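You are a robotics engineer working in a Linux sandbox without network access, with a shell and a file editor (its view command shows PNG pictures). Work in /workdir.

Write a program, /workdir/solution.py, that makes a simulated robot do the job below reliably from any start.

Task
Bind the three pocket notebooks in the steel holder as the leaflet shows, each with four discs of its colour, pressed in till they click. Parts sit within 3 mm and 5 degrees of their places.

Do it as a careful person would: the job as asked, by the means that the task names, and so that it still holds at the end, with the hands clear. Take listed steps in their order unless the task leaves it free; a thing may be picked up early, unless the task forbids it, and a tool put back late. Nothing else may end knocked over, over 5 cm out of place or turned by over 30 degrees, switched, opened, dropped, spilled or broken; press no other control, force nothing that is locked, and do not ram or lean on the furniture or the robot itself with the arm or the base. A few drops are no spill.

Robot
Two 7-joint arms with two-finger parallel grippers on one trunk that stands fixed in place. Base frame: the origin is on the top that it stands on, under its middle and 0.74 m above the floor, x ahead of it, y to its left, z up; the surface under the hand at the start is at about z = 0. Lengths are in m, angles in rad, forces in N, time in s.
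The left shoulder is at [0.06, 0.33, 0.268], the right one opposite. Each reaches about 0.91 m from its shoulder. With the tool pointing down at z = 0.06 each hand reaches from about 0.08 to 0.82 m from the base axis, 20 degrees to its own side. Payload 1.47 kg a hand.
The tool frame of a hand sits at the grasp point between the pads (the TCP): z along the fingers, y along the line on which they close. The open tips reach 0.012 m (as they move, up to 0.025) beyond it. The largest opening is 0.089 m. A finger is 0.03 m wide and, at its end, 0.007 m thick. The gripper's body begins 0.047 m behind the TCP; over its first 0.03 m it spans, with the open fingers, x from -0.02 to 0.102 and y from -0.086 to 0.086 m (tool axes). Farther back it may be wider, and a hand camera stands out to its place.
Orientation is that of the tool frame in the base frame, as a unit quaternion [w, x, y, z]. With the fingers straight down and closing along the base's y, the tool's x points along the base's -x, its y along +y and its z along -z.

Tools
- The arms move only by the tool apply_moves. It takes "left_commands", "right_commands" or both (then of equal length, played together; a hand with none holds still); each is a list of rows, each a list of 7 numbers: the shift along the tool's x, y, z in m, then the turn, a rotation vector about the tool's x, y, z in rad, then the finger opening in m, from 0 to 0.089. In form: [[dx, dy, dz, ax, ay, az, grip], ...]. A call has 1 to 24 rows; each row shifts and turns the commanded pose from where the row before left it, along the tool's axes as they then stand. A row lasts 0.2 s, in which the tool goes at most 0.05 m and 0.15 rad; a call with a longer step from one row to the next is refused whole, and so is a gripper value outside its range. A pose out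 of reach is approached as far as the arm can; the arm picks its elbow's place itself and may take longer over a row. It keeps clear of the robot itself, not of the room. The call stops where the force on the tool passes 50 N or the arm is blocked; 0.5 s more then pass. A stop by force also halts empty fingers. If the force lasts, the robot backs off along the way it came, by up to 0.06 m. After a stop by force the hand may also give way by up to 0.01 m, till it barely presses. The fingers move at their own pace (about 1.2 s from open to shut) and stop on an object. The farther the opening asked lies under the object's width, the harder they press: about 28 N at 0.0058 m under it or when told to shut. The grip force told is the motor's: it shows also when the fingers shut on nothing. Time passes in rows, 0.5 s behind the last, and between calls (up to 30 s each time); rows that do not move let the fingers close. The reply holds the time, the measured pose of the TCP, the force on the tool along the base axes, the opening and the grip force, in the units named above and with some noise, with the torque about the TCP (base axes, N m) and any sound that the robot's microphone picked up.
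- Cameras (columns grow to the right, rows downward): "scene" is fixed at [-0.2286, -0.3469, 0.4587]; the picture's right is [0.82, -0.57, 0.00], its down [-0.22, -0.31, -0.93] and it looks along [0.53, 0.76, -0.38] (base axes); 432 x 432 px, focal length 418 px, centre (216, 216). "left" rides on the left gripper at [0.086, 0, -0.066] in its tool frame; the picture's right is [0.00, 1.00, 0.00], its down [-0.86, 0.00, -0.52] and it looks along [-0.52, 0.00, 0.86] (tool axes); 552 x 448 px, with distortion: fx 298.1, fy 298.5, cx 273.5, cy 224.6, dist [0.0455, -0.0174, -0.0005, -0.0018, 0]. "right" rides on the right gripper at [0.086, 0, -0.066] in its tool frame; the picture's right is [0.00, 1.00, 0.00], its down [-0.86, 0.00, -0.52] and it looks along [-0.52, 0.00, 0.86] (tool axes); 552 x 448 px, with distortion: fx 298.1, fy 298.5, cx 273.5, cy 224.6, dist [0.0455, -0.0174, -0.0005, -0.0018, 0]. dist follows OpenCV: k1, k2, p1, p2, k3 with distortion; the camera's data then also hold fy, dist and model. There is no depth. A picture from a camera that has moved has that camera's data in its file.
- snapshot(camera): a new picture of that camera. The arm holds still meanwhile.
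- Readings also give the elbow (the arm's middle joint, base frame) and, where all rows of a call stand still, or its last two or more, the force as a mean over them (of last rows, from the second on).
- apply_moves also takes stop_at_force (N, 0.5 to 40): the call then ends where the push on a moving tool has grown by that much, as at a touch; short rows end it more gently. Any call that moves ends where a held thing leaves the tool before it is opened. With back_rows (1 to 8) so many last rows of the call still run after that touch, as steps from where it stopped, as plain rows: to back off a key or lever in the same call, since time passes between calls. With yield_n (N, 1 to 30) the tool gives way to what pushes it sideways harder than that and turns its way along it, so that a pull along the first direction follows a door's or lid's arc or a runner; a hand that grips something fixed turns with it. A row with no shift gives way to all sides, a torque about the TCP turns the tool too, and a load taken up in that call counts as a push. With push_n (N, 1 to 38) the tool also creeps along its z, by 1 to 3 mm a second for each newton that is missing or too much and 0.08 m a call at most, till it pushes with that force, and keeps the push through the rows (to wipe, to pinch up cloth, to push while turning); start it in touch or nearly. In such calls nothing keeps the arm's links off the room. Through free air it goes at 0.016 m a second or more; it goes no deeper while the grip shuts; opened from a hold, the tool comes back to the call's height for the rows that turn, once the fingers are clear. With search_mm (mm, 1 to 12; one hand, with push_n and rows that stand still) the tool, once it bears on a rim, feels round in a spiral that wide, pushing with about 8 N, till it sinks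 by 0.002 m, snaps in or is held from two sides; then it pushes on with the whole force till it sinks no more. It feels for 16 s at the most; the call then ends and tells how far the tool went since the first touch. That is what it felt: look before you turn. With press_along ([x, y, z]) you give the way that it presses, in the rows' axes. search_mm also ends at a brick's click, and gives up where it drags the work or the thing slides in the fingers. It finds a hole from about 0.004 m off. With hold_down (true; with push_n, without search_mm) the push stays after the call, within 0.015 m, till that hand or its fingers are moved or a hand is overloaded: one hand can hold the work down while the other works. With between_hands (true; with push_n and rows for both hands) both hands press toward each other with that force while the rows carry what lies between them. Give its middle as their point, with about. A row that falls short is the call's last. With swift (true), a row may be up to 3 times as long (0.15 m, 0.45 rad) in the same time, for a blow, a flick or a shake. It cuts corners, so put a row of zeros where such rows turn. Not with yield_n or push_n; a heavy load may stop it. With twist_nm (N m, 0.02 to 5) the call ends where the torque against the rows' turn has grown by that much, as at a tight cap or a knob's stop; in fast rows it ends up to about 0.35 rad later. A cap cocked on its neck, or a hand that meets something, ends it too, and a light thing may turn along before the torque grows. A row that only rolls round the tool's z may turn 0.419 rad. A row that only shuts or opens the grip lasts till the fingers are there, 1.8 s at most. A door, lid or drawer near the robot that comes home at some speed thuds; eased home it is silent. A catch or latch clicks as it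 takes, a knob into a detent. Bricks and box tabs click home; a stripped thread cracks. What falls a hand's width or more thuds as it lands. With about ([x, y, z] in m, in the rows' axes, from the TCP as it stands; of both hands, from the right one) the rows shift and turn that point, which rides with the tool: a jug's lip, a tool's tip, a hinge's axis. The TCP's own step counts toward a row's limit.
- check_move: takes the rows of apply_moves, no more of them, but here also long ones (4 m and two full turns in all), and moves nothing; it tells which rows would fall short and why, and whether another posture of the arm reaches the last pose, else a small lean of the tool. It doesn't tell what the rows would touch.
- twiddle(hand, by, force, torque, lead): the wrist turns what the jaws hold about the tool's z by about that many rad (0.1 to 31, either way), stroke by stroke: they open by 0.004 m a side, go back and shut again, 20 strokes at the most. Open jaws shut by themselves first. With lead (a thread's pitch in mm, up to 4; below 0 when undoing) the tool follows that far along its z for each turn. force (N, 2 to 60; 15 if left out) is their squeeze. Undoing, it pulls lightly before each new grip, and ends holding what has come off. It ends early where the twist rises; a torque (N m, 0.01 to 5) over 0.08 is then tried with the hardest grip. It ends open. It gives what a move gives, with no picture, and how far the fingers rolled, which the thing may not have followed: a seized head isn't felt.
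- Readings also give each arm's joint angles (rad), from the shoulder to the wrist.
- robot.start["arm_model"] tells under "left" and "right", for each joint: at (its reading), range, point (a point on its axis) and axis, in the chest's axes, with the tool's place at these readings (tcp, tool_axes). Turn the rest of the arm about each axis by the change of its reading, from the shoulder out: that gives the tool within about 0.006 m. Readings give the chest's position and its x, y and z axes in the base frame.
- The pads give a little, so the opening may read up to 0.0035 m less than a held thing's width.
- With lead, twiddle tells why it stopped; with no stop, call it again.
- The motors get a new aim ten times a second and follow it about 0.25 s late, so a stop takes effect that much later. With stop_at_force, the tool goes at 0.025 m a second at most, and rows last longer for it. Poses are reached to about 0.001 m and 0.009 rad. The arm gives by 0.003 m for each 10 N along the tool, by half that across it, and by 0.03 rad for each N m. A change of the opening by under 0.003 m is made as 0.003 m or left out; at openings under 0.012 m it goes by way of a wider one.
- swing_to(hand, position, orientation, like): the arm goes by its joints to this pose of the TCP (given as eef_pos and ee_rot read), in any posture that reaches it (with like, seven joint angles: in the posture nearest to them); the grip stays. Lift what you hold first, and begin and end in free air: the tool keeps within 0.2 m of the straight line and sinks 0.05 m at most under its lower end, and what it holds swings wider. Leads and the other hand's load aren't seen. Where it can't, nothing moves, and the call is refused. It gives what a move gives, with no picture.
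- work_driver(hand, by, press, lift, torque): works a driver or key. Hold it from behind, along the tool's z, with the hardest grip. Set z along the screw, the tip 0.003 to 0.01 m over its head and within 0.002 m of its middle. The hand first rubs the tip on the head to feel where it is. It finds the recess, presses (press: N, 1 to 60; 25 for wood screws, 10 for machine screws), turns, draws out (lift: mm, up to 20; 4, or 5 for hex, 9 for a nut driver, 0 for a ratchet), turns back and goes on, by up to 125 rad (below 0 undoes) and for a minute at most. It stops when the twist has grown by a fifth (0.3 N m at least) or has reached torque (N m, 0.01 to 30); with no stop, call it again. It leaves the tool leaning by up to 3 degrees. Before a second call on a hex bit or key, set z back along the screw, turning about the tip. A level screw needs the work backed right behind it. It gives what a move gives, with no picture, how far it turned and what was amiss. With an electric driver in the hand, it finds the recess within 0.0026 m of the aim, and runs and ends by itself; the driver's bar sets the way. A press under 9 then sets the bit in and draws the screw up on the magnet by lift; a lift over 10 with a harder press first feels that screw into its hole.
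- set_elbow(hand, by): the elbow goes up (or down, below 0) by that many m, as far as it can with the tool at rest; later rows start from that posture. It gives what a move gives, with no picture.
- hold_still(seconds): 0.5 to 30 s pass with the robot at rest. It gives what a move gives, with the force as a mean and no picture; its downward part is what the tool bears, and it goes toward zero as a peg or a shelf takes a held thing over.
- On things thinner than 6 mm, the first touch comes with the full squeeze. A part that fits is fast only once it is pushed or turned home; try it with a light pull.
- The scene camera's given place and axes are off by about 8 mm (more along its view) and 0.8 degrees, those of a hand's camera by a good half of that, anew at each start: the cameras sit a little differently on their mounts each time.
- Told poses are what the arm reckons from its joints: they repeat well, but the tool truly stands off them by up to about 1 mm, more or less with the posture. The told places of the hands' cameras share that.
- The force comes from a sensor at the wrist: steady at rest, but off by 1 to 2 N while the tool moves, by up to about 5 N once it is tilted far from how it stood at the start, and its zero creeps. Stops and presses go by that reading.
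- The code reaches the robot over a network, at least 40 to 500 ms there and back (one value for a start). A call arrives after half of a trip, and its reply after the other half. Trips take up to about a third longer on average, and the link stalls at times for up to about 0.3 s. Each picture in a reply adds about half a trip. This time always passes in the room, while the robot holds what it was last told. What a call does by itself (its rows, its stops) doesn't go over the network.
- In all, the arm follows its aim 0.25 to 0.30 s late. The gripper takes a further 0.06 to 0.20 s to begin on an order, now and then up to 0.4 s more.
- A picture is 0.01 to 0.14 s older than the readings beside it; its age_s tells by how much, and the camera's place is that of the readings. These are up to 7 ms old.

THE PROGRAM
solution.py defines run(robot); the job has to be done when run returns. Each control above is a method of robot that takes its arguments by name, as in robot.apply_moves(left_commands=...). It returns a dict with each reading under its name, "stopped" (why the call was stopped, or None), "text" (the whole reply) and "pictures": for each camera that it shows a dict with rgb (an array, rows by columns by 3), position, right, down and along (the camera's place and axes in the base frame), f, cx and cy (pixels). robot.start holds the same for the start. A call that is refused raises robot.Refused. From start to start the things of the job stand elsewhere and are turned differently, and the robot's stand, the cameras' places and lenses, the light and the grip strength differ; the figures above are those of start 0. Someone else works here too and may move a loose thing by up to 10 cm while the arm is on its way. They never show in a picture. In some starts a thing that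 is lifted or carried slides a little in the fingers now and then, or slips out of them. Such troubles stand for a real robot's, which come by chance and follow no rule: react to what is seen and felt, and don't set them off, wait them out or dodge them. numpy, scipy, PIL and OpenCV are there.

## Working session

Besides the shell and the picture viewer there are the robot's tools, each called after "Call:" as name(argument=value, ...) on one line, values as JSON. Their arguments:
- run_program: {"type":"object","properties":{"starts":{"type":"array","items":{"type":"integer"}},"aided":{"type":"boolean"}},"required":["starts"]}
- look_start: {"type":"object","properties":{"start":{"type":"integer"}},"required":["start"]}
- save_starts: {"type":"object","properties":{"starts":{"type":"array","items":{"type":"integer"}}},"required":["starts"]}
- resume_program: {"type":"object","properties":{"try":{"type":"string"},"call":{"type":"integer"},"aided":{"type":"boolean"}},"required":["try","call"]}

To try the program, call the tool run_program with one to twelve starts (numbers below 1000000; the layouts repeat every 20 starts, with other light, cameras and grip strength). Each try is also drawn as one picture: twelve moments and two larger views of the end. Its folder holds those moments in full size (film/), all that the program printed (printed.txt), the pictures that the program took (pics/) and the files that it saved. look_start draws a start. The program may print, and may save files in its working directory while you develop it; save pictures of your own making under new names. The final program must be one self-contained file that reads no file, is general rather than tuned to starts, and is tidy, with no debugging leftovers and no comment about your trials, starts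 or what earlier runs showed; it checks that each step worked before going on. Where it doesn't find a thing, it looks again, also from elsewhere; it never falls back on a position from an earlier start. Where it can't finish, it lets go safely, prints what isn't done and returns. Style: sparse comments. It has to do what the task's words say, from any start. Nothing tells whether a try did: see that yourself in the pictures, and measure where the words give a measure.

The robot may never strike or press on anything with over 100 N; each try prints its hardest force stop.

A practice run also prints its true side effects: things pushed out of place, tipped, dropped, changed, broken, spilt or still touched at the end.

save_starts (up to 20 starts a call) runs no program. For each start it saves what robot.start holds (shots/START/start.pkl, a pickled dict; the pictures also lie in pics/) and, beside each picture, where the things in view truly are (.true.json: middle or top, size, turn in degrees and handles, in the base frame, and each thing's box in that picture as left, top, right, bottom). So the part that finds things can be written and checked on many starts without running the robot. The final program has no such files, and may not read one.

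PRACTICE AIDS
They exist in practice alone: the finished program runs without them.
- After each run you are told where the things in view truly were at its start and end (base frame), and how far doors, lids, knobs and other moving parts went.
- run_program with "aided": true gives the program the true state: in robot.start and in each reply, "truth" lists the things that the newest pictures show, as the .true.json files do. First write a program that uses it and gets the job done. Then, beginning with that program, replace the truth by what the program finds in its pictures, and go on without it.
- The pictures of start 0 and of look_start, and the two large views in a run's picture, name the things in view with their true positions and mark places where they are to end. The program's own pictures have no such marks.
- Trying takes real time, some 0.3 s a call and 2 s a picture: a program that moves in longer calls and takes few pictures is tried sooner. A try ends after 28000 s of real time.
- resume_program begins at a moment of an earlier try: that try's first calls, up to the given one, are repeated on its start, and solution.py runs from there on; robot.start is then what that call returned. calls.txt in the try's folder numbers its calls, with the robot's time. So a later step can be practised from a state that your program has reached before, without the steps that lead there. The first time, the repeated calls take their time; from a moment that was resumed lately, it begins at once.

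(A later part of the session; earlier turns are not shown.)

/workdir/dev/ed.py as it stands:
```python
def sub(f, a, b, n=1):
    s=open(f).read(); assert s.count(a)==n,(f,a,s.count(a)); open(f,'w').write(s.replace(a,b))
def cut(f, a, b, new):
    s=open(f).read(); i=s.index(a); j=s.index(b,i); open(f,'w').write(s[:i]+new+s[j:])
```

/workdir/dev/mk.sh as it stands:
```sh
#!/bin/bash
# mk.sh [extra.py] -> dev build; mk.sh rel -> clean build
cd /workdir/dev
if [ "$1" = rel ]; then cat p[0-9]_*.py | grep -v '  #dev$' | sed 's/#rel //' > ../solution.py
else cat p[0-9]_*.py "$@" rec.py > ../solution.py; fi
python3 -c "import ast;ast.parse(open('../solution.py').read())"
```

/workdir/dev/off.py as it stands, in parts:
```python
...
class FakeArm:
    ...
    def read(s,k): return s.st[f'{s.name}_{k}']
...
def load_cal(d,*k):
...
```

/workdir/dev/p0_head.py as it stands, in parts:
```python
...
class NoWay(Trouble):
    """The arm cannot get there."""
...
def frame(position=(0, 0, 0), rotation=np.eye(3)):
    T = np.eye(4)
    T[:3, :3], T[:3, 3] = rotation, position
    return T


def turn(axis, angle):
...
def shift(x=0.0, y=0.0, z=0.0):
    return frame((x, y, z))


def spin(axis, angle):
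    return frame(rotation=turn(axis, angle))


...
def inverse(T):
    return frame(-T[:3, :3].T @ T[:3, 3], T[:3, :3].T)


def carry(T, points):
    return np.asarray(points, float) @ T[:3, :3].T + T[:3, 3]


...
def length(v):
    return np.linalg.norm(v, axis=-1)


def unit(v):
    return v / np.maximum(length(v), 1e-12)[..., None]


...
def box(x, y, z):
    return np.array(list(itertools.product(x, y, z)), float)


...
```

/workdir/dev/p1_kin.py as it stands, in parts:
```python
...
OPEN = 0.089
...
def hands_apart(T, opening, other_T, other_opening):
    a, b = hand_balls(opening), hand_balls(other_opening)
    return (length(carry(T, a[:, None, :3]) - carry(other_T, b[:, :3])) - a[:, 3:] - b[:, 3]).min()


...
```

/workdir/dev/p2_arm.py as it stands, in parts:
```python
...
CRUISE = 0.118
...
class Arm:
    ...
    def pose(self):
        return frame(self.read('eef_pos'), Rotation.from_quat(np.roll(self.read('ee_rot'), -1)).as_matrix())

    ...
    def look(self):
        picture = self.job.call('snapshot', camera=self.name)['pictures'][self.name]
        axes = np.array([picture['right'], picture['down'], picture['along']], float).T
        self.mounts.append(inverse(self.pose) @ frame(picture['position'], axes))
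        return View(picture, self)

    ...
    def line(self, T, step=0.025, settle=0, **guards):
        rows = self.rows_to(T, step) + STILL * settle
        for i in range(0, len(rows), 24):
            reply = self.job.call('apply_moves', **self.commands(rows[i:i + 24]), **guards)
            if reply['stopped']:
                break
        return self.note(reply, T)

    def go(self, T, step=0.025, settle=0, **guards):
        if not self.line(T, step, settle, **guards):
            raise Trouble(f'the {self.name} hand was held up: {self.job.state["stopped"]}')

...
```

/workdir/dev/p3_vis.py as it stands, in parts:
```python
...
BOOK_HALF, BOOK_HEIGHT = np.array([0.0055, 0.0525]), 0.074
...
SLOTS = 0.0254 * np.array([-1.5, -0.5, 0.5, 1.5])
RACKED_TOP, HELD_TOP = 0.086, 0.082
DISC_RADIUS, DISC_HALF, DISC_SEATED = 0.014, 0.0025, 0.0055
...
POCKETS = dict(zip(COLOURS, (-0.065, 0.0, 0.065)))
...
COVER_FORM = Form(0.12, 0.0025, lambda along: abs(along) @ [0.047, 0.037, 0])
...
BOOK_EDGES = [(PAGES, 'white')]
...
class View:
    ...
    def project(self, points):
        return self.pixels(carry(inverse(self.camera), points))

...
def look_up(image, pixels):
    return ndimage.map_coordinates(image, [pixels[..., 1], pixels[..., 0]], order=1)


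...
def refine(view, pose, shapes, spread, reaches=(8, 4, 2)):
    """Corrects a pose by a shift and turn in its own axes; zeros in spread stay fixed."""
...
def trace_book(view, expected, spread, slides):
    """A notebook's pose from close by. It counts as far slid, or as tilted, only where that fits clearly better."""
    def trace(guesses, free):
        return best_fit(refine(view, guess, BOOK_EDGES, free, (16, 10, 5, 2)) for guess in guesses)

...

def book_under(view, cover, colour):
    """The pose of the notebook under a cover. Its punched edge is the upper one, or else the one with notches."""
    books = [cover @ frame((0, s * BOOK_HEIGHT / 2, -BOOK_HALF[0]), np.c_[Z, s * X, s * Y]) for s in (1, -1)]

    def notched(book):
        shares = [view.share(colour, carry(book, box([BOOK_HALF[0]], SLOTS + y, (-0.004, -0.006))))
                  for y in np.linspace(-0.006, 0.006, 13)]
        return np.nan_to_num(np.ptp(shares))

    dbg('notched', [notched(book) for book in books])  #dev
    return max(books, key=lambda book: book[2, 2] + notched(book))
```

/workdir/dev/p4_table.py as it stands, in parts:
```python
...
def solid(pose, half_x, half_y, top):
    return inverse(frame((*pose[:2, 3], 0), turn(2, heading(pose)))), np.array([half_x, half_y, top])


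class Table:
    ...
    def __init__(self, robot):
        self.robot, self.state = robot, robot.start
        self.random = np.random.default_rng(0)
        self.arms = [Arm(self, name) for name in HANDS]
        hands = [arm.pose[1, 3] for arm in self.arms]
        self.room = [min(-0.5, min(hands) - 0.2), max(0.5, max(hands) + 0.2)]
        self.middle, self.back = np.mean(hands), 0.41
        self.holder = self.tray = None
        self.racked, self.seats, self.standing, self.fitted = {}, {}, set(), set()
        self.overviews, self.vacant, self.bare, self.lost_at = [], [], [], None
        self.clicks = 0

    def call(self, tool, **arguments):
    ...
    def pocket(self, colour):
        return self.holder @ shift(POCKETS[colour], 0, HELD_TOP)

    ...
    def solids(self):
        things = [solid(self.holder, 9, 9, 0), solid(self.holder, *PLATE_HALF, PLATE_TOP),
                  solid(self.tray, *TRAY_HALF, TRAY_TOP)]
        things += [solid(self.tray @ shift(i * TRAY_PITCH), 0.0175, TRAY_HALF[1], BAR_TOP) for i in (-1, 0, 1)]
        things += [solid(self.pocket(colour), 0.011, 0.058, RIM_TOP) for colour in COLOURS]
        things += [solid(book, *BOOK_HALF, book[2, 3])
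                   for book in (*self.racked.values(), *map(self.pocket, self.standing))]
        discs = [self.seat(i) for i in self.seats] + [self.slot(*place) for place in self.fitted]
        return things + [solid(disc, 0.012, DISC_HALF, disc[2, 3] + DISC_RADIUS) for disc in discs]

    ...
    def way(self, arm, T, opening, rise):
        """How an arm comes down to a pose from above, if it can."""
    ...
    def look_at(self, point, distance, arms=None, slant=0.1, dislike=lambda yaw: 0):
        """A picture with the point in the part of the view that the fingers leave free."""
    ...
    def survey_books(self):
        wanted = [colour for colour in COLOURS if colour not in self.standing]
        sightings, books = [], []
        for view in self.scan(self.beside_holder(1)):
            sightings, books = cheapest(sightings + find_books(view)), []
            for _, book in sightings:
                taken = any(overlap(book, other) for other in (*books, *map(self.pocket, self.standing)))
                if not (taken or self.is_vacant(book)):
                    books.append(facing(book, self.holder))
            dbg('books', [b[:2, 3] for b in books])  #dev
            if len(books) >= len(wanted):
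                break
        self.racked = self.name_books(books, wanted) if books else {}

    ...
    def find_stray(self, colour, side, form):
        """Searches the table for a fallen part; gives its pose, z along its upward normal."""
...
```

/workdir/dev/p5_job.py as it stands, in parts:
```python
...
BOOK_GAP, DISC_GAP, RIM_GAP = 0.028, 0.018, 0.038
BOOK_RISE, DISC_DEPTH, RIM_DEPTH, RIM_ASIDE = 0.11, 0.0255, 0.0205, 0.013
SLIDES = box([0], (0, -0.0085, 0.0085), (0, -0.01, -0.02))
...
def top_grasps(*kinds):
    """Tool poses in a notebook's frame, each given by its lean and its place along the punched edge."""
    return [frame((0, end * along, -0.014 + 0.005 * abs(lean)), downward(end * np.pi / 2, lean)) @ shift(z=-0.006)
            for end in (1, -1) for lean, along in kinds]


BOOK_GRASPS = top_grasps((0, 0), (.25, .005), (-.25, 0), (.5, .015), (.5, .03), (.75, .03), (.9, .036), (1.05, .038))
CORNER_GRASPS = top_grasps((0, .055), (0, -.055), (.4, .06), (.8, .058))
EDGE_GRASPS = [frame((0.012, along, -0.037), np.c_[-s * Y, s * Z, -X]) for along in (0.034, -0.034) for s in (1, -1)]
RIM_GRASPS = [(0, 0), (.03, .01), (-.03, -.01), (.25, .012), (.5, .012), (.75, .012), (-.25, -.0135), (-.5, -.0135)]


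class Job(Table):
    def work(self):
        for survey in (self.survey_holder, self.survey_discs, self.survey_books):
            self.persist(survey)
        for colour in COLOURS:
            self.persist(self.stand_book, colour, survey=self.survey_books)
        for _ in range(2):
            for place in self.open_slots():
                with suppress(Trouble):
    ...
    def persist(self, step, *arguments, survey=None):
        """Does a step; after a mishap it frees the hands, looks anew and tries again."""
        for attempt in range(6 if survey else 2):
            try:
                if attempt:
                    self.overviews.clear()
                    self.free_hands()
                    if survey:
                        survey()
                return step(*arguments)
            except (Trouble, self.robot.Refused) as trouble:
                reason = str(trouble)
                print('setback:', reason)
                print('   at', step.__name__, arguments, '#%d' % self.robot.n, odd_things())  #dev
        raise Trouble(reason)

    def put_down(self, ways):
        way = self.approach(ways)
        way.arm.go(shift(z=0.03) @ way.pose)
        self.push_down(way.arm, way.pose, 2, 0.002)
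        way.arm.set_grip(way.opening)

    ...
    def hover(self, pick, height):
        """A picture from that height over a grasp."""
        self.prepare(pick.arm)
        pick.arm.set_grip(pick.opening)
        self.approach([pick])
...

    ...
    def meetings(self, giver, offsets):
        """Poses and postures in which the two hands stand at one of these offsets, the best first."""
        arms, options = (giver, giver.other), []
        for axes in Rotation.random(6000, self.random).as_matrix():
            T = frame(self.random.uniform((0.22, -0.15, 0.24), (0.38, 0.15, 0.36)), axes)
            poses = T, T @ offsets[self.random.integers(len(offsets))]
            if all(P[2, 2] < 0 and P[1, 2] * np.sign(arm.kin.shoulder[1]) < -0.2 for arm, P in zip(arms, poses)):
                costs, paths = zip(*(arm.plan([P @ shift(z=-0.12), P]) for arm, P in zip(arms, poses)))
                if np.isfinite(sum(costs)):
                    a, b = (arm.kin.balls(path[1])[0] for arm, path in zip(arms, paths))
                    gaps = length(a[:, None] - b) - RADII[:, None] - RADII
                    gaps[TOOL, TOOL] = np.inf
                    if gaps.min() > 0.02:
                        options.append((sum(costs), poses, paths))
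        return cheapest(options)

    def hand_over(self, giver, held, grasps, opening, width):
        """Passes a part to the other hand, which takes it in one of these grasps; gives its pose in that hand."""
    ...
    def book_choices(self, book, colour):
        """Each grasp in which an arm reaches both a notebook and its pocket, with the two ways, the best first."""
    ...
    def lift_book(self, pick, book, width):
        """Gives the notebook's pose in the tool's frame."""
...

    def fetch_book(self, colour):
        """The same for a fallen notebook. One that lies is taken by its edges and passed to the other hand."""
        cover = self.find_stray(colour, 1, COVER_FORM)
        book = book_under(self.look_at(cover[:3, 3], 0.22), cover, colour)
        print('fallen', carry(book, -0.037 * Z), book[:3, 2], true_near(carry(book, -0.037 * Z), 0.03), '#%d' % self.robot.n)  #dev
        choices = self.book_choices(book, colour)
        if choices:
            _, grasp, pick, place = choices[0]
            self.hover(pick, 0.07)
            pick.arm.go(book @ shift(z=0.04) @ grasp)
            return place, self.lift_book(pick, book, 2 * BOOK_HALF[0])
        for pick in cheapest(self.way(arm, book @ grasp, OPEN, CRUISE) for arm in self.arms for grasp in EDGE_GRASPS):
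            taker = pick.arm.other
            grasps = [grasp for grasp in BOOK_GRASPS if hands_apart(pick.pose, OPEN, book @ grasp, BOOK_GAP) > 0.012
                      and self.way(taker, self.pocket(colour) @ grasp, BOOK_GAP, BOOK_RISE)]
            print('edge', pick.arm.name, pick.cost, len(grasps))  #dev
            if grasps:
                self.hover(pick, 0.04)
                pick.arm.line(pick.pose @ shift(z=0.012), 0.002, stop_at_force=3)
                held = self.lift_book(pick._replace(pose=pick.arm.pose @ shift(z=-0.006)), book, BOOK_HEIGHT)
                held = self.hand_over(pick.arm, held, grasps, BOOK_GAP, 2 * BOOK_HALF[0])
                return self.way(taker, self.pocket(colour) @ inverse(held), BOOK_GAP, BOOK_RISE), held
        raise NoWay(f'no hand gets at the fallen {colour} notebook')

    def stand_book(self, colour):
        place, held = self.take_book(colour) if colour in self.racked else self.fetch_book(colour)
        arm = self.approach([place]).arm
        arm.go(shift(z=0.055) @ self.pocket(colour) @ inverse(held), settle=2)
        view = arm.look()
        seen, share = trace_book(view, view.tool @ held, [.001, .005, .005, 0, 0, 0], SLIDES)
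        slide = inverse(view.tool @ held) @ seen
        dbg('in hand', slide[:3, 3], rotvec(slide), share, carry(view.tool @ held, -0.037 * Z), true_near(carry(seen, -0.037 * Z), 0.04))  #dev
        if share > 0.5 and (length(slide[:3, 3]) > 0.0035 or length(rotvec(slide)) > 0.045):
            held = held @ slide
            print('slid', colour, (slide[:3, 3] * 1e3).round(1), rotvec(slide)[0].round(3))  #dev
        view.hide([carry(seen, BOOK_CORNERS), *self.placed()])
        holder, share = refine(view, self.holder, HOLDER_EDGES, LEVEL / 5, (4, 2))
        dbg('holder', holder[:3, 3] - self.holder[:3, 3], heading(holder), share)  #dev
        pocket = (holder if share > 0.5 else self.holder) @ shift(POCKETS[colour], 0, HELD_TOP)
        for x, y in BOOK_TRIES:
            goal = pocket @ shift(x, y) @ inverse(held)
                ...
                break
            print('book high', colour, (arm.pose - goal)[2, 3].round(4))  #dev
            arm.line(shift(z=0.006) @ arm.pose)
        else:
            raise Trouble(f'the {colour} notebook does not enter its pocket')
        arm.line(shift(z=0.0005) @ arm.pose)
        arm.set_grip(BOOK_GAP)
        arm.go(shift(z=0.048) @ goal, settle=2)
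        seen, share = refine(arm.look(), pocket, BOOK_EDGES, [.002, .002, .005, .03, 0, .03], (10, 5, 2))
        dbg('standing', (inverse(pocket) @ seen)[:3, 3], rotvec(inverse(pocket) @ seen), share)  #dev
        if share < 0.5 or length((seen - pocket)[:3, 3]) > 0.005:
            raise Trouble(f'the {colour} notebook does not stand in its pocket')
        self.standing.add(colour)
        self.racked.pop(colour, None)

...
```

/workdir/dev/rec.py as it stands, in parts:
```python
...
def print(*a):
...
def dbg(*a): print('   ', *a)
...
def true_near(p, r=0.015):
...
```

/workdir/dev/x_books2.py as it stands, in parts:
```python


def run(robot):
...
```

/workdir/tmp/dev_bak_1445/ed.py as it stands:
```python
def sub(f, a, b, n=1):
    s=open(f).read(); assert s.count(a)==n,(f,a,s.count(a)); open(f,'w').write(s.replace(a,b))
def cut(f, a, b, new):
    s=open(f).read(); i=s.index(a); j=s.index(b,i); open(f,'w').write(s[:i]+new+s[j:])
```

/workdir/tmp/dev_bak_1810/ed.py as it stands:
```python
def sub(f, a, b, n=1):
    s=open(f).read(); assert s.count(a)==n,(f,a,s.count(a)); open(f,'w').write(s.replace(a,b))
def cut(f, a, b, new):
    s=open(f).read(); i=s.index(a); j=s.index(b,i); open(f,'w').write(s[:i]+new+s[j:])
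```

View /workdir/tmp/a.png

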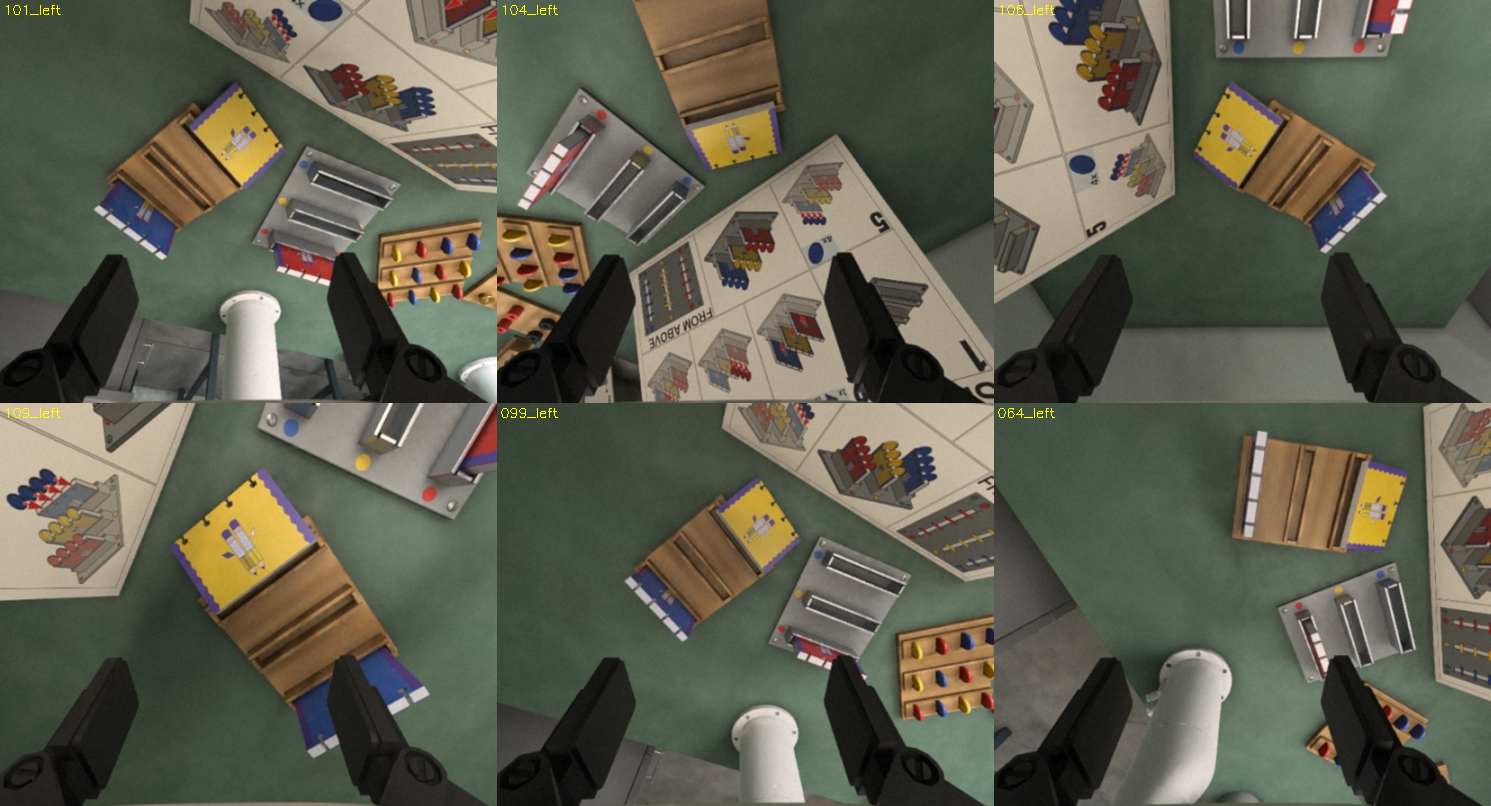

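Call:
resume_program(try="048_start111", call=50, aided=true)

```text
start 111: the program ran to its end; ended at 412 s after 216 calls; force stops 0; side effects: none; picture: runs/049_start111/film.png
truly, at the start (base frame, m): pocket notebook middle [0.32, 0.543, 0.049], turned -120.0 degrees; pocket notebook middle [0.376, 0.511, 0.049], turned -120.0 degrees; pocket notebook middle [0.264, 0.576, 0.049], turned -120.0 degrees; binding disc middle [0.222, 0.112, 0.026], turned -55.0 degrees; binding disc middle [0.288, 0.019, 0.026], turned -55.0 degrees; binding disc middle [0.316, 0.086, 0.026], turned -55.0 degrees; binding disc middle [0.345, 0.152, 0.026], turned -55.0 degrees; binding disc middle [0.266, 0.05, 0.026], turned -55.0 degrees; binding disc middle [0.273, 0.148, 0.026], turned -55.0 degrees; binding disc middle [0.338, 0.055, 0.026], turned -55.0 degrees; binding disc middle [0.324, 0.184, 0.026], turned -55.0 degrees; binding disc middle [0.244, 0.081, 0.026], turned -55.0 degrees; binding disc middle [0.295, 0.117, 0.026], turned -55.0 degrees; binding disc middle [0.367, 0.121, 0.026], turned -55.0 degrees; binding disc middle [0.389, 0.09, 0.026], turned -55.0 degrees; leaflet middle [0.569, 0.362, 0.133], turned -97.0 degrees
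truly, at the end (base frame, m): pocket notebook middle [0.272, 0.326, 0.045], turned -90.0 degrees; pocket notebook middle [0.407, 0.49, 0.02], turned -120.0 degrees; pocket notebook middle [0.264, 0.576, 0.049], turned -120.0 degrees; binding disc middle [0.222, 0.112, 0.026], turned -55.0 degrees; binding disc middle [0.288, 0.019, 0.026], turned -55.0 degrees; binding disc middle [0.316, 0.086, 0.026], turned -55.0 degrees; binding disc middle [0.345, 0.152, 0.026], turned -55.0 degrees; binding disc middle [0.266, 0.05, 0.026], turned -55.0 degrees; binding disc middle [0.273, 0.148, 0.026], turned -55.0 degrees; binding disc middle [0.338, 0.055, 0.026], turned -55.0 degrees; binding disc middle [0.324, 0.184, 0.026], turned -55.0 degrees; binding disc middle [0.244, 0.081, 0.026], turned -55.0 degrees; binding disc middle [0.295, 0.117, 0.026], turned -55.0 degrees; binding disc middle [0.367, 0.121, 0.026], turned -55.0 degrees; binding disc middle [0.389, 0.09, 0.026], turned -55.0 degrees; short punch pin middle [0.402, -0.307, 0.03], turned -90.0 degrees
{'red'} {'blue': array([0.264 , 0.5761])}
stray yellow [0.4098 0.4888 0.0274] tilt 22 share 0.98 [('pock', [0.407, 0.49, 0.02], -120.0, 115)]
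fallen [0.408  0.4898 0.0223] [-0.797   0.4796  0.3671] [('pock', [0.407, 0.49, 0.02], -120.0, 115)] #55
edge left 1.1478635108282136 0
edge left 1.3268732884847323 0
setback: no hand gets at the fallen yellow notebook
stray yellow [0.4093 0.4887 0.0258] tilt 23 share 0.95 [('pock', [0.407, 0.49, 0.02], -120.0, 115)]
fallen [0.4075 0.4898 0.0207] [-0.7931  0.4693  0.3883] [('pock', [0.407, 0.49, 0.02], -120.0, 115)] #87
setback: no hand gets at the fallen yellow notebook
stray yellow [0.41   0.4889 0.0272] tilt 21 share 0.97 [('pock', [0.407, 0.49, 0.02], -120.0, 115)]
fallen [0.4083 0.4898 0.0221] [-0.7974  0.4819  0.3634] [('pock', [0.407, 0.49, 0.02], -120.0, 115)] #119
edge left 0.9981073207826449 0
edge left 1.1762326015149271 0
setback: no hand gets at the fallen yellow notebook
stray yellow [0.4092 0.4885 0.0265] tilt 23 share 0.94 [('pock', [0.407, 0.49, 0.02], -120.0, 115)]
fallen [0.4074 0.4896 0.0214] [-0.7984  0.4601  0.3884] [('pock', [0.407, 0.49, 0.02], -120.0, 115)] #151
setback: no hand gets at the fallen yellow notebook
stray yellow [0.4098 0.4891 0.0281] tilt 21 share 0.97 [('pock', [0.407, 0.49, 0.02], -120.0, 115)]
fallen [0.408 0.49  0.023] [-0.7967  0.4856  0.3599] [('pock', [0.407, 0.49, 0.02], -120.0, 115)] #183
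edge left 0.8688583181814564 0
edge left 1.0555060965592742 0
setback: no hand gets at the fallen yellow notebook
stray yellow [0.4089 0.489  0.0278] tilt 22 share 0.96 [('pock', [0.407, 0.49, 0.02], -120.0, 115)]
fallen [0.4071 0.4901 0.0227] [-0.7988  0.4666  0.3798] [('pock', [0.407, 0.49, 0.02], -120.0, 115)] #215
edge left 1.3230210748446356 0
edge left 1.4843802077087629 0
setback: no hand gets at the fallen yellow notebook
T no hand gets at the fallen yellow notebook
{'red'}
```

```bash
cd /workdir/runs; grep -H "notched" 0*/trace.txt | sed 's/np.float[0-9]*//g; s/trace.txt: *//' | cut -c1-110; grep -H "^fallen" 0[23]*/trace.txt | cut -c1-170; grep "bare" 049_start111/trace.txt; ls /workdir/dev/x_*; cat /workdir/dev/x_drop*.py | head -80
```

```text
021_start16/notched [(0.06311464), (0.16329533)]
023_start15/notched [(0.012120599), (0.0)]
023_start15/notched [(0.15675354), (0.20510268)]
024_start16/notched [(0.3967861), (0.43315542)]
025_start14/notched [(0.25), (0.19987923)]
034_start16/notched [(0.47825223), (0.40903926)]
037_start14/notched [(0.25), (0.42842263)]
037_start14/notched [(0.0), (0.18347228)]
049_start111/notched [(0.2796718), (0.25786972)]
049_start111/notched [(0.2613669), (0.5035676)]
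049_start111/notched [(0.28424227), (0.26213676)]
049_start111/notched [(0.21537632), (0.46185052)]
049_start111/notched [(0.28957587), (0.29227918)]
049_start111/notched [(0.26000643), (0.47989243)]
021_start16/trace.txt:fallen [0.4004 0.3995 0.0155] [0.0808 0.767  0.6366] [('pock', [0.396, 0.396, 0.01], -24.0, 94)] #124
023_start15/trace.txt:fallen [0.215  0.2397 0.0433] [-0.1042 -0.2074  0.9727] [('pock', [0.224, 0.238, 0.056], -87.0, 8)] #102
023_start15/trace.txt:fallen [0.2123 0.2312 0.0266] [-0.063  -0.5349  0.8426] [('pock', [0.214, 0.23, 0.056], -87.0, 13)] #150
024_start16/trace.txt:fallen [0.3966 0.3972 0.0125] [-0.4111 -0.9106  0.0433] [('pock', [0.396, 0.396, 0.01], -24.0, 94)] #49
025_start14/trace.txt:fallen [0.2779 0.489  0.0463] [ 0.4365 -0.1242  0.8911] [('pock', [0.278, 0.489, 0.047], -102.0, 31)] #56
034_start16/trace.txt:fallen [0.3962 0.3974 0.0125] [-0.4072 -0.9124  0.0407] [('pock', [0.396, 0.396, 0.01], -24.0, 94)] #49
037_start14/trace.txt:fallen [0.2783 0.4893 0.0514] [ 0.4454 -0.1197  0.8873] [('pock', [0.278, 0.489, 0.047], -102.0, 31)] #60
037_start14/trace.txt:fallen [0.3694 0.5    0.0371] [-0.0066  0.0109  0.9999] [('pock', [0.377, 0.499, 0.049], -102.0, 0)] #158
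    bare 0.4747812319978058 0.4467761215313102
    bare 0.47929100295249105 0.4467761215313102
    bare 0.47929100295249105 0.4467761215313102
    bare 0.47929100295249105 0.4467761215313102
    bare 0.47929100295249105 0.4467761215313102
    bare 0.47929100295249105 0.4467761215313102
/workdir/dev/x_books.py
/workdir/dev/x_books2.py
/workdir/dev/x_drop.py
/workdir/dev/x_dropb.py
/workdir/dev/x_fetch.py
/workdir/dev/x_probe.py
/workdir/dev/x_rest.py
/workdir/dev/x_side.py
/workdir/dev/x_survey.py


def run(robot):
    job = Job(robot)
    for s in (job.survey_holder, job.survey_discs, job.survey_books): job.persist(s)
    for colour in COLOURS: job.persist(job.stand_book, colour, survey=job.survey_books)
    rnd = np.random.default_rng(int(job.holder[1, 3] * 1e5) % 1000)
    for colour, number in job.open_slots():
        try:
            seat, pick = job.disc_choice(colour, number)
            arm = pick.arm; job.prepare(arm)
            held = job.take_disc(colour, seat, pick)
            f = rnd.uniform(0.1, 1.9)
            if f < 1:
                rows = arm.rows_to(shift(z=0.094) @ arm.aim, 0.012)
            else:
                arm.rise()
                d = (job.slot(colour, number) - arm.aim)[:2, 3]
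                rows = arm.rows_to(shift(*d) @ arm.aim, 0.025)
            k = int((f % 1) * len(rows))
            cmd = [[*map(float, r), 0.0 if i < k else 0.016] for i, r in enumerate(rows[:k + 3])]
            job.call('apply_moves', **{arm.name + '_commands': cmd})
            arm.aim = arm.pose; arm.set_grip(DISC_GAP)
            dbg('DROP', f)
        except Trouble as t:
            print('trouble', t); job.free_hands()
    job.call('hold_still', seconds=3)
    seen = {}
    for y in (-0.2, 0):
        for v in itertools.islice(job.circle(job.holder[:3, 3] + [0, y, 0], 0.36), 2):
            seen.update({str(t[1]): t for t in odd_things()})
    for t in seen.values(): print((carry(inverse(job.tray), t[1]) * 1e3).round(), 'tilt', t[3])
    job.leave()


def run(robot):
    job = Job(robot)
    for s in (job.survey_holder, job.survey_discs, job.survey_books): job.persist(s)
    rnd = np.random.default_rng(int(job.holder[1, 3] * 1e5) % 1000)
    for colour in COLOURS:
        try:
            pick, place, grasp = job.book_ways(colour)
            arm = pick.arm; job.prepare(arm)
            held = job.take_book(colour, pick, grasp)
            del job.racked[colour]
            f = rnd.uniform(0.0, 1.7)
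            if f < 1:
                rows = arm.rows_to(shift(z=0.086) @ arm.aim, 0.012)
            else:
                arm.rise()
                d = (job.pocket(colour) - arm.aim)[:2, 3]
                rows = arm.rows_to(shift(*d) @ arm.aim, 0.025)
            k = int((f % 1) * len(rows))
            cmd = [[*map(float, r), 0.0 if i < k else 0.016] for i, r in enumerate(rows[:k + 3])]
            job.call('apply_moves', **{arm.name + '_commands': cmd})
            arm.aim = arm.pose; arm.set_grip(BOOK_GAP)
            at = arm.pose[:3, 3] * [1, 1, 0]
            for v in itertools.islice(job.circle(at, 0.33, [arm], 0.25), 2): pass
            print('DROP', colour, round(f, 2), '#%d' % robot.n)
        except Trouble as t:
            print('trouble', t); job.free_hands()
    print(odd_things())
```

```bash
cd /workdir/dev; cat > t38.py <<'EOF'
exec(open('/workdir/dev/off.py').read())
def book_pose(c,z,yaw):
    z=unit(np.array(z)); y=np.array([np.cos(np.radians(yaw)),np.sin(np.radians(yaw)),0]); y=unit(y-z*(y@z))
    return frame(np.array(c)+.037*z,np.c_[np.cross(y,z),y,z])
CASES=[('049_start111',range(44,56),book_pose([.407,.49,.02],[.866*.906,-.5*.906,-.423],-120)),
       ('034_start16',range(40,50),book_pose([.396,.396,.01],[-.407,-.912,-.07],-24)),
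       ('037_start14',range(50,61),book_pose([.278,.489,.047],[.504,-.107,.857],-102))]
if __name__=='__main__':
    rows=[]
    for run,ns,B in CASES:
        vs,arms,log,holder=load_cal('/workdir/runs/'+run,lambda k,o,p:k in ns); row=[]
        s=np.sign(B[2,0])
        for v in vs[-4:]:
            P=box([s*.0055],np.arange(-.06,.06,.0004),np.arange(.014,-.088,-.0004)); u=v.project(carry(B,P)).reshape(300,-1,2).transpose(1,0,2).astype(np.float32)
            row.append(cv2.remap(v.rgb[:,:,::-1],u[...,0],u[...,1],cv2.INTER_CUBIC))
        rows.append(np.hstack(row))
    cv2.imwrite('/workdir/tmp/a.png',np.vstack(rows))
EOF
python3 t38.py
```

```text
(no output)
```

View /workdir/tmp/a.png

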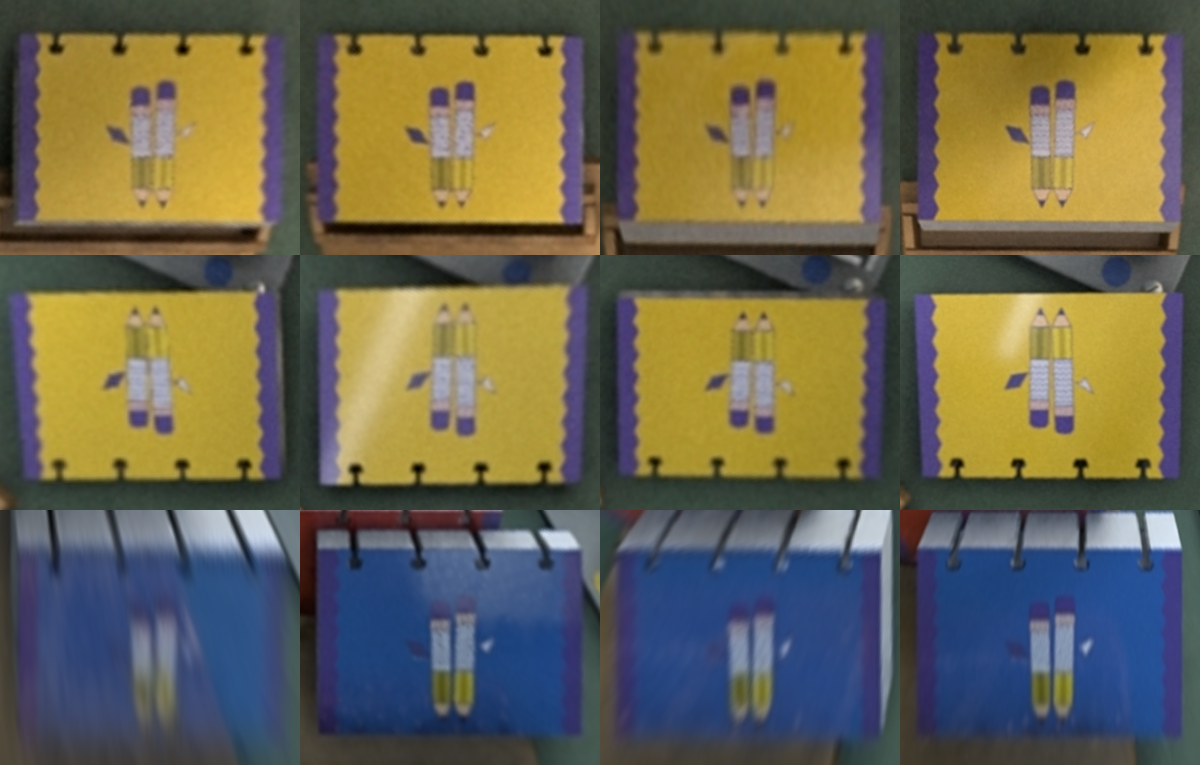

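```bash
cd /workdir/dev; cat > t39.py <<'EOF'
import glob,re,numpy as np,collections
S=[];C=collections.Counter()
for f in sorted(glob.glob('/workdir/runs/0[1-4]*/trace.txt')):
    L=open(f).read().split('\n'); last=0; kind=None
    for i,l in enumerate(L):
        if l.startswith('    standing'): S.append((round(float(l.split()[-1]),2),f[14:25]))
        if l.startswith(('    BOOK','    DISC','stray')): kind=l.split()[0]
        if 'lost its part' in l and l.startswith('setback'):
            prev=[x for x in L[:i] if re.match(r'  #\d+ (apply|swing)',x)]
            j=max(k for k,x in enumerate(prev) if "'stop_at_force': 4" in x)
            C[kind,' '.join(x.split()[1][0] for x in prev[j+2:])]+=1
S.sort(); print(len(S),S[:14]); print([s for s in S if s[1] in('024_start16','034_start16')])
for k,v in sorted(C.items()): print(k,v)
EOF
python3 t39.py
```

```text
Traceback (most recent call last):
  File "/workdir/dev/t39.py", line 10, in <module>
    j=max(k for k,x in enumerate(prev) if "'stop_at_force': 4" in x)
ValueError: max() iterable argument is empty
```

```bash
cd /workdir/dev; sed -i "s/j=max(k for k,x in enumerate(prev) if \"'stop_at_force': 4\" in x)/j=max([k for k,x in enumerate(prev) if \"'stop_at_force': 4\" in x] or [len(prev)])/" t39.py; python3 t39.py
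```

```text
306 [(0.64, '043_start60'), (0.66, '024_start16'), (0.66, '034_start16'), (0.67, '011_start0/'), (0.79, '046_start68'), (0.8, '027_start42'), (0.8, '043_start57'), (0.81, '038_start48'), (0.81, '043_start57'), (0.81, '047_start78'), (0.83, '014_start3/'), (0.83, '020_start28'), (0.83, '027_start37'), (0.83, '027_start37')]
[(0.66, '024_start16'), (0.66, '034_start16'), (0.89, '034_start16'), (0.91, '024_start16'), (0.96, '024_start16'), (0.97, '034_start16')]
('BOOK', 'a a') 3
('BOOK', 'a a s a') 1
('DISC', '') 2
('DISC', 'a') 9
('DISC', 'a a') 15
('DISC', 'a a s') 2
('stray', 'a a s a') 1
```

```bash
cd /workdir/dev; cat > /tmp/e.py <<'EOF'
exec(open('/workdir/dev/ed.py').read())
s=open('p3_vis.py').read(); i=s.index('def book_under(')
open('p3_vis.py','w').write(s[:i]+'''def notched(view, image, pose):
    """How clearly an image dips at each of the four slots, along a frame's y axis or close by it."""
    steps = np.linspace(-0.007, 0.007, 15)
    points = box([0], steps, steps)[:, None, None] + np.add.outer(SLOTS, (0, -0.005, 0.005))[..., None] * Y
    values = look_up(image, view.project(carry(pose, points)))
    return np.sort(values[..., 1:].min(2) - values[..., 0])[:, :2].mean(1).max()


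def book_under(view, cover, colour):
    """The pose of the notebook under a cover. Its punched edge is the one with notches, or else the upper one."""
    books = [cover @ frame((0, s * BOOK_HEIGHT / 2, -BOOK_HALF[0]), np.c_[Z, s * X, s * Y]) for s in (1, -1)]
    scores = [notched(view, view.tints[colour], book @ shift(BOOK_HALF[0], 0, -0.006)) + 0.5 * book[2, 2] ** 3
              for book in books]
    dbg('notched', scores)  #dev
    return books[np.argmax(scores)]


''')
EOF
python3 /tmp/e.py; cat > t40.py <<'EOF'
__name__='x'; exec(open('/workdir/dev/t38.py').read()); __name__='__main__'
from multiprocessing import Pool
for (run,ns,B),c in zip(CASES,('yellow','yellow','blue')):
    vs,arms,log,holder=load_cal('/workdir/runs/'+run,lambda k,o,p:k in ns); s=np.sign(B[2,0])
    print(run,np.array([[notched(v,v.tints[c],B@shift(s*.0055,0,z)) for z in (-.006,-.068)] for v in vs[-4:]]).round(2).tolist())
def one(d):
    try: lines=open(d+'/trace.txt').read().split('\n')
    except: return []
    want={}; col=None
    for l in lines:
        m=re.match(r'  #(\d+) snapshot',l)
        if m: n=int(m[1])
        if l.startswith(('    BOOK','stray')): col=l.split()[1]
        if l.startswith('    standing'): want[n]=col
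    if not want: return []
    vs,arms,log,holder=load_cal(d,lambda n,o,p:n in want)
    return [(round(float(notched(v,v.kinds['pale'],holder@shift(POCKETS[want[v.n]],0,HELD_TOP))),2),d[-11:]) for v in vs]
R=sorted(sum(Pool(8).map(one,sorted(glob.glob('/workdir/runs/0[234][0-9]_*'))),[])); print(len(R),R[:12],R[len(R)//2])
EOF
python3 t40.py
```

```text
049_start111 [[0.2199999988079071, -0.10999999940395355], [0.3199999928474426, -0.14000000059604645], [0.1899999976158142, -0.07000000029802322], [0.5299999713897705, -0.03999999910593033]]
034_start16 [[-0.0, -0.009999999776482582], [-0.07999999821186066, -0.23000000417232513], [-0.03999999910593033, 0.2199999988079071], [-0.03999999910593033, 0.4399999976158142]]
037_start14 [[0.07000000029802322, -0.05000000074505806], [0.1899999976158142, 0.0], [0.30000001192092896, 0.0], [0.5699999928474426, -0.009999999776482582]]
237 [(-0.0, '024_start16'), (-0.0, '034_start16'), (0.19, '025_start14'), (0.2, '026_start15'), (0.2, '043_start55'), (0.22, '046_start65'), (0.25, '036_start15'), (0.25, '038_start45'), (0.26, '020_start35'), (0.27, '027_start30'), (0.27, '045_start63'), (0.27, '046_start75')] (0.72, '043_start60')
```

```bash
cd /workdir/dev; cat > /tmp/e.py <<'EOF'
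exec(open('/workdir/dev/ed.py').read())
sub('p3_vis.py','RACKED_TOP, HELD_TOP = 0.086, 0.082','RACK_TOP, RACKED_TOP, HELD_TOP = 0.026, 0.086, 0.082')
sub('p4_table.py','''        self.holder = self.tray = None
''','''        self.holder, self.tray, self.rack = None, None, []
''')
sub('p4_table.py','''        self.clicks = 0
''','''        self.clicks = self.attempt = 0
''')
sub('p4_table.py','''        things += [solid(book, *BOOK_HALF''','''        things += [solid(groove, 0.011, 0.058, RACK_TOP) for groove in self.rack]
        things += [solid(book, *BOOK_HALF''')
sub('p4_table.py','''        self.racked = self.name_books''','''        self.rack = self.rack or books
        self.racked = self.name_books''')
sub('p5_job.py','''        for attempt in range(6 if survey else 2):
            try:
                if attempt:''','''        for self.attempt in range(6 if survey else 2):
            try:
                if self.attempt:''')
cut('p5_job.py','EDGE_GRASPS = ','RIM_GRASPS = ','''SIDE_GRASPS = [shift(z=-BOOK_HEIGHT / 2) @ spin(0, quarters * np.pi / 2) @ shift(z=reach) @ grasp
               for quarters, reach in ((1, BOOK_HALF[1]), (2, BOOK_HEIGHT / 2), (3, BOOK_HALF[1]))
               for grasp in top_grasps((0, .02), (0, -.02), (.5, .02), (-.4, -.02))]
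EDGE_GRASPS = [frame((0.008, along, -BOOK_HEIGHT / 2), np.c_[-s * Y, s * Z, -X]) @ spin(1, lean) @ shift(z=-0.012)
               for along in (0.034, -0.034) for s in (1, -1) for lean in (0, 0.35, -0.35)]
''')
sub('p5_job.py','''class Job(Table):''','''def beside(grasp, opening, grasps):
    """Those grasps of a notebook that keep clear of a hand that holds it."""
    return [other for other in grasps if hands_apart(grasp, opening, other, BOOK_GAP) > 0.012]


class Job(Table):''')
cut('p5_job.py','    def fetch_book(','    def stand_book(','''    def fetch_book(self, colour):
        """The same for a fallen notebook."""
        cover = self.find_stray(colour, 1, COVER_FORM)
        view = self.look_at(cover[:3, 3], 0.22, slant=0.1 + 0.3 * np.arccos(cover[2, 2]),
                            dislike=lambda yaw: 4 * cover[:3, 2] @ turn(2, yaw)[:, 0])
        book = book_under(view, cover, colour)
        print('fallen', carry(book, -0.037 * Z), book[:3, 2], true_near(carry(book, -0.037 * Z), 0.03), '#%d' % self.robot.n)  #dev
        choices = self.shuffled(self.book_choices(book, colour))
        if not choices:
            return self.relay_book(book, colour)
        _, grasp, pick, place = choices[0]
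        seen, share = trace_book(self.hover(pick, 0.07), book, [.005, .005, .01, .05, 0, .1], SLIDES + 0.01 * Z)
        dbg('closer', carry(seen, -0.037 * Z), seen[:3, 2], share)  #dev
        if share > 0.75:
            book = seen
        pick.arm.go(book @ shift(z=0.04) @ grasp)
        return place, self.lift_book(pick._replace(pose=book @ grasp), book, 2 * BOOK_HALF[0])

    def relay_book(self, book, colour):
        """Takes a notebook in any grasp, and passes it from hand to hand till one can put it in its pocket."""
        def placing(arm, grasp):
            return self.way(arm, self.pocket(colour) @ grasp, BOOK_GAP, BOOK_RISE)

        def onward(giver, grasp, opening):
            return beside(grasp, opening, final[giver.other]) or [
                side for side in beside(grasp, opening, SIDE_GRASPS) if beside(side, BOOK_GAP, final[giver])]

        final = {arm: [grasp for grasp in BOOK_GRASPS if placing(arm, grasp)] for arm in self.arms}
        options = []
        for grasps, opening in ((EDGE_GRASPS, OPEN), (SIDE_GRASPS + BOOK_GRASPS, BOOK_GAP)):
            for arm, grasp in itertools.product(self.arms, grasps):
                pick = self.way(arm, book @ grasp, opening, CRUISE)
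                if pick and onward(arm, grasp, opening):
                    options.append((pick.cost + (not beside(grasp, opening, final[arm.other])), pick))
        if not options:
            raise NoWay(f'no hand gets at the fallen {colour} notebook')
        pick = self.shuffled(options)[0][1]
        print('relay', len(options), pick.arm.name, pick.opening, round(pick.cost, 2), pick.pose[:3, 2])  #dev
        arm = pick.arm
        self.hover(pick, 0.07)
        arm.go(pick.pose @ shift(z=-0.04))
        if pick.opening == OPEN:
            arm.line(pick.pose @ shift(z=0.02), 0.002, stop_at_force=3)
            pick = pick._replace(pose=arm.pose @ shift(z=-np.interp(abs(book[2, 2]), (0, 0.5), (0.006, 0.002))))
        held = self.lift_book(pick, book, BOOK_HEIGHT if pick.opening == OPEN else 2 * BOOK_HALF[0])
        for _ in range(3):
            held = self.hand_over(arm, held, onward(arm, inverse(held), arm.source.opening), BOOK_GAP, 2 * BOOK_HALF[0])
            arm = arm.other
            place = placing(arm, inverse(held))
            print('passed', arm.name, bool(place))  #dev
            if place:
                return place, held
        raise NoWay(f'no hand brings the {colour} notebook to its pocket')

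''')
sub('p5_job.py','''    def put_down(self''','''    def shuffled(self, options):
        """The cheapest first, but less strictly so with each new attempt."""
        return sorted(options, key=lambda option: option[0] + (self.attempt - 1) * self.random.random())

    def put_down(self''')
sub('p5_job.py','''        for axes in Rotation.random(6000, self.random).as_matrix():
''','''        for axes, offset in zip(Rotation.random(6000, self.random).as_matrix(), itertools.cycle(offsets)):
''')
sub('p5_job.py','T @ offsets[self.random.integers(len(offsets))]','T @ offset')
sub('p5_job.py','''        seen, share = refine(arm.look(), pocket, BOOK_EDGES, [.002, .002, .005, .03, 0, .03], (10, 5, 2))
''','''        view = arm.look()
        seen, share = refine(view, pocket, BOOK_EDGES, [.002, .002, .005, .03, 0, .03], (10, 5, 2))
''')
sub('p5_job.py','''if share < 0.5 or length((seen - pocket)[:3, 3]) > 0.005:''','''if share < 0.5 or length((seen - pocket)[:3, 3]) > 0.005 or notched(view, view.kinds['pale'], seen) < 0.06:''')
EOF
python3 /tmp/e.py; ./mk.sh x_books2.py
```

```text
(no output)
```

Call:
resume_program(try="048_start111", call=50, aided=true)

```text
start 111: the program ran to its end; ended at 318 s after 144 calls; force stops 0; side effects: none; picture: runs/050_start111/film.png
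truly, at the start (base frame, m): pocket notebook middle [0.32, 0.543, 0.049], turned -120.0 degrees; pocket notebook middle [0.376, 0.511, 0.049], turned -120.0 degrees; pocket notebook middle [0.264, 0.576, 0.049], turned -120.0 degrees; binding disc middle [0.222, 0.112, 0.026], turned -55.0 degrees; binding disc middle [0.288, 0.019, 0.026], turned -55.0 degrees; binding disc middle [0.316, 0.086, 0.026], turned -55.0 degrees; binding disc middle [0.345, 0.152, 0.026], turned -55.0 degrees; binding disc middle [0.266, 0.05, 0.026], turned -55.0 degrees; binding disc middle [0.273, 0.148, 0.026], turned -55.0 degrees; binding disc middle [0.338, 0.055, 0.026], turned -55.0 degrees; binding disc middle [0.324, 0.184, 0.026], turned -55.0 degrees; binding disc middle [0.244, 0.081, 0.026], turned -55.0 degrees; binding disc middle [0.295, 0.117, 0.026], turned -55.0 degrees; binding disc middle [0.367, 0.121, 0.026], turned -55.0 degrees; binding disc middle [0.389, 0.09, 0.026], turned -55.0 degrees; leaflet middle [0.569, 0.362, 0.133], turned -97.0 degrees
truly, at the end (base frame, m): pocket notebook middle [0.272, 0.326, 0.045], turned -90.0 degrees; pocket notebook middle [0.337, 0.326, 0.045], turned 90.0 degrees; pocket notebook middle [0.402, 0.325, 0.045], turned -90.0 degrees; binding disc middle [0.222, 0.112, 0.026], turned -55.0 degrees; binding disc middle [0.288, 0.019, 0.026], turned -55.0 degrees; binding disc middle [0.316, 0.086, 0.026], turned -55.0 degrees; binding disc middle [0.345, 0.152, 0.026], turned -55.0 degrees; binding disc middle [0.266, 0.05, 0.026], turned -55.0 degrees; binding disc middle [0.273, 0.148, 0.026], turned -55.0 degrees; binding disc middle [0.338, 0.055, 0.026], turned -55.0 degrees; binding disc middle [0.324, 0.184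, 0.026], turned -55.0 degrees; binding disc middle [0.244, 0.081, 0.026], turned -55.0 degrees; binding disc middle [0.295, 0.117, 0.026], turned -55.0 degrees; binding disc middle [0.367, 0.121, 0.026], turned -55.0 degrees; binding disc middle [0.389, 0.09, 0.026], turned -55.0 degrees; short punch pin middle [0.402, -0.307, 0.03], turned -90.0 degrees
{'red'} {'blue': array([0.2642, 0.5763])}
stray yellow [0.4096 0.4885 0.0271] tilt 21 share 0.93 [('pock', [0.407, 0.49, 0.02], -120.0, 115)]
fallen [0.4079 0.4895 0.022 ] [ 0.8057 -0.4755 -0.3532] [('pock', [0.407, 0.49, 0.02], -120.0, 115)] #55
relay 6 left 0.089 1.0 [-0.3068  0.1751 -0.9355]
passed right True
book high yellow 0.0302
book high yellow 0.0303
book high yellow 0.0304
book high yellow 0.0302
{'blue', 'yellow', 'red'}
```

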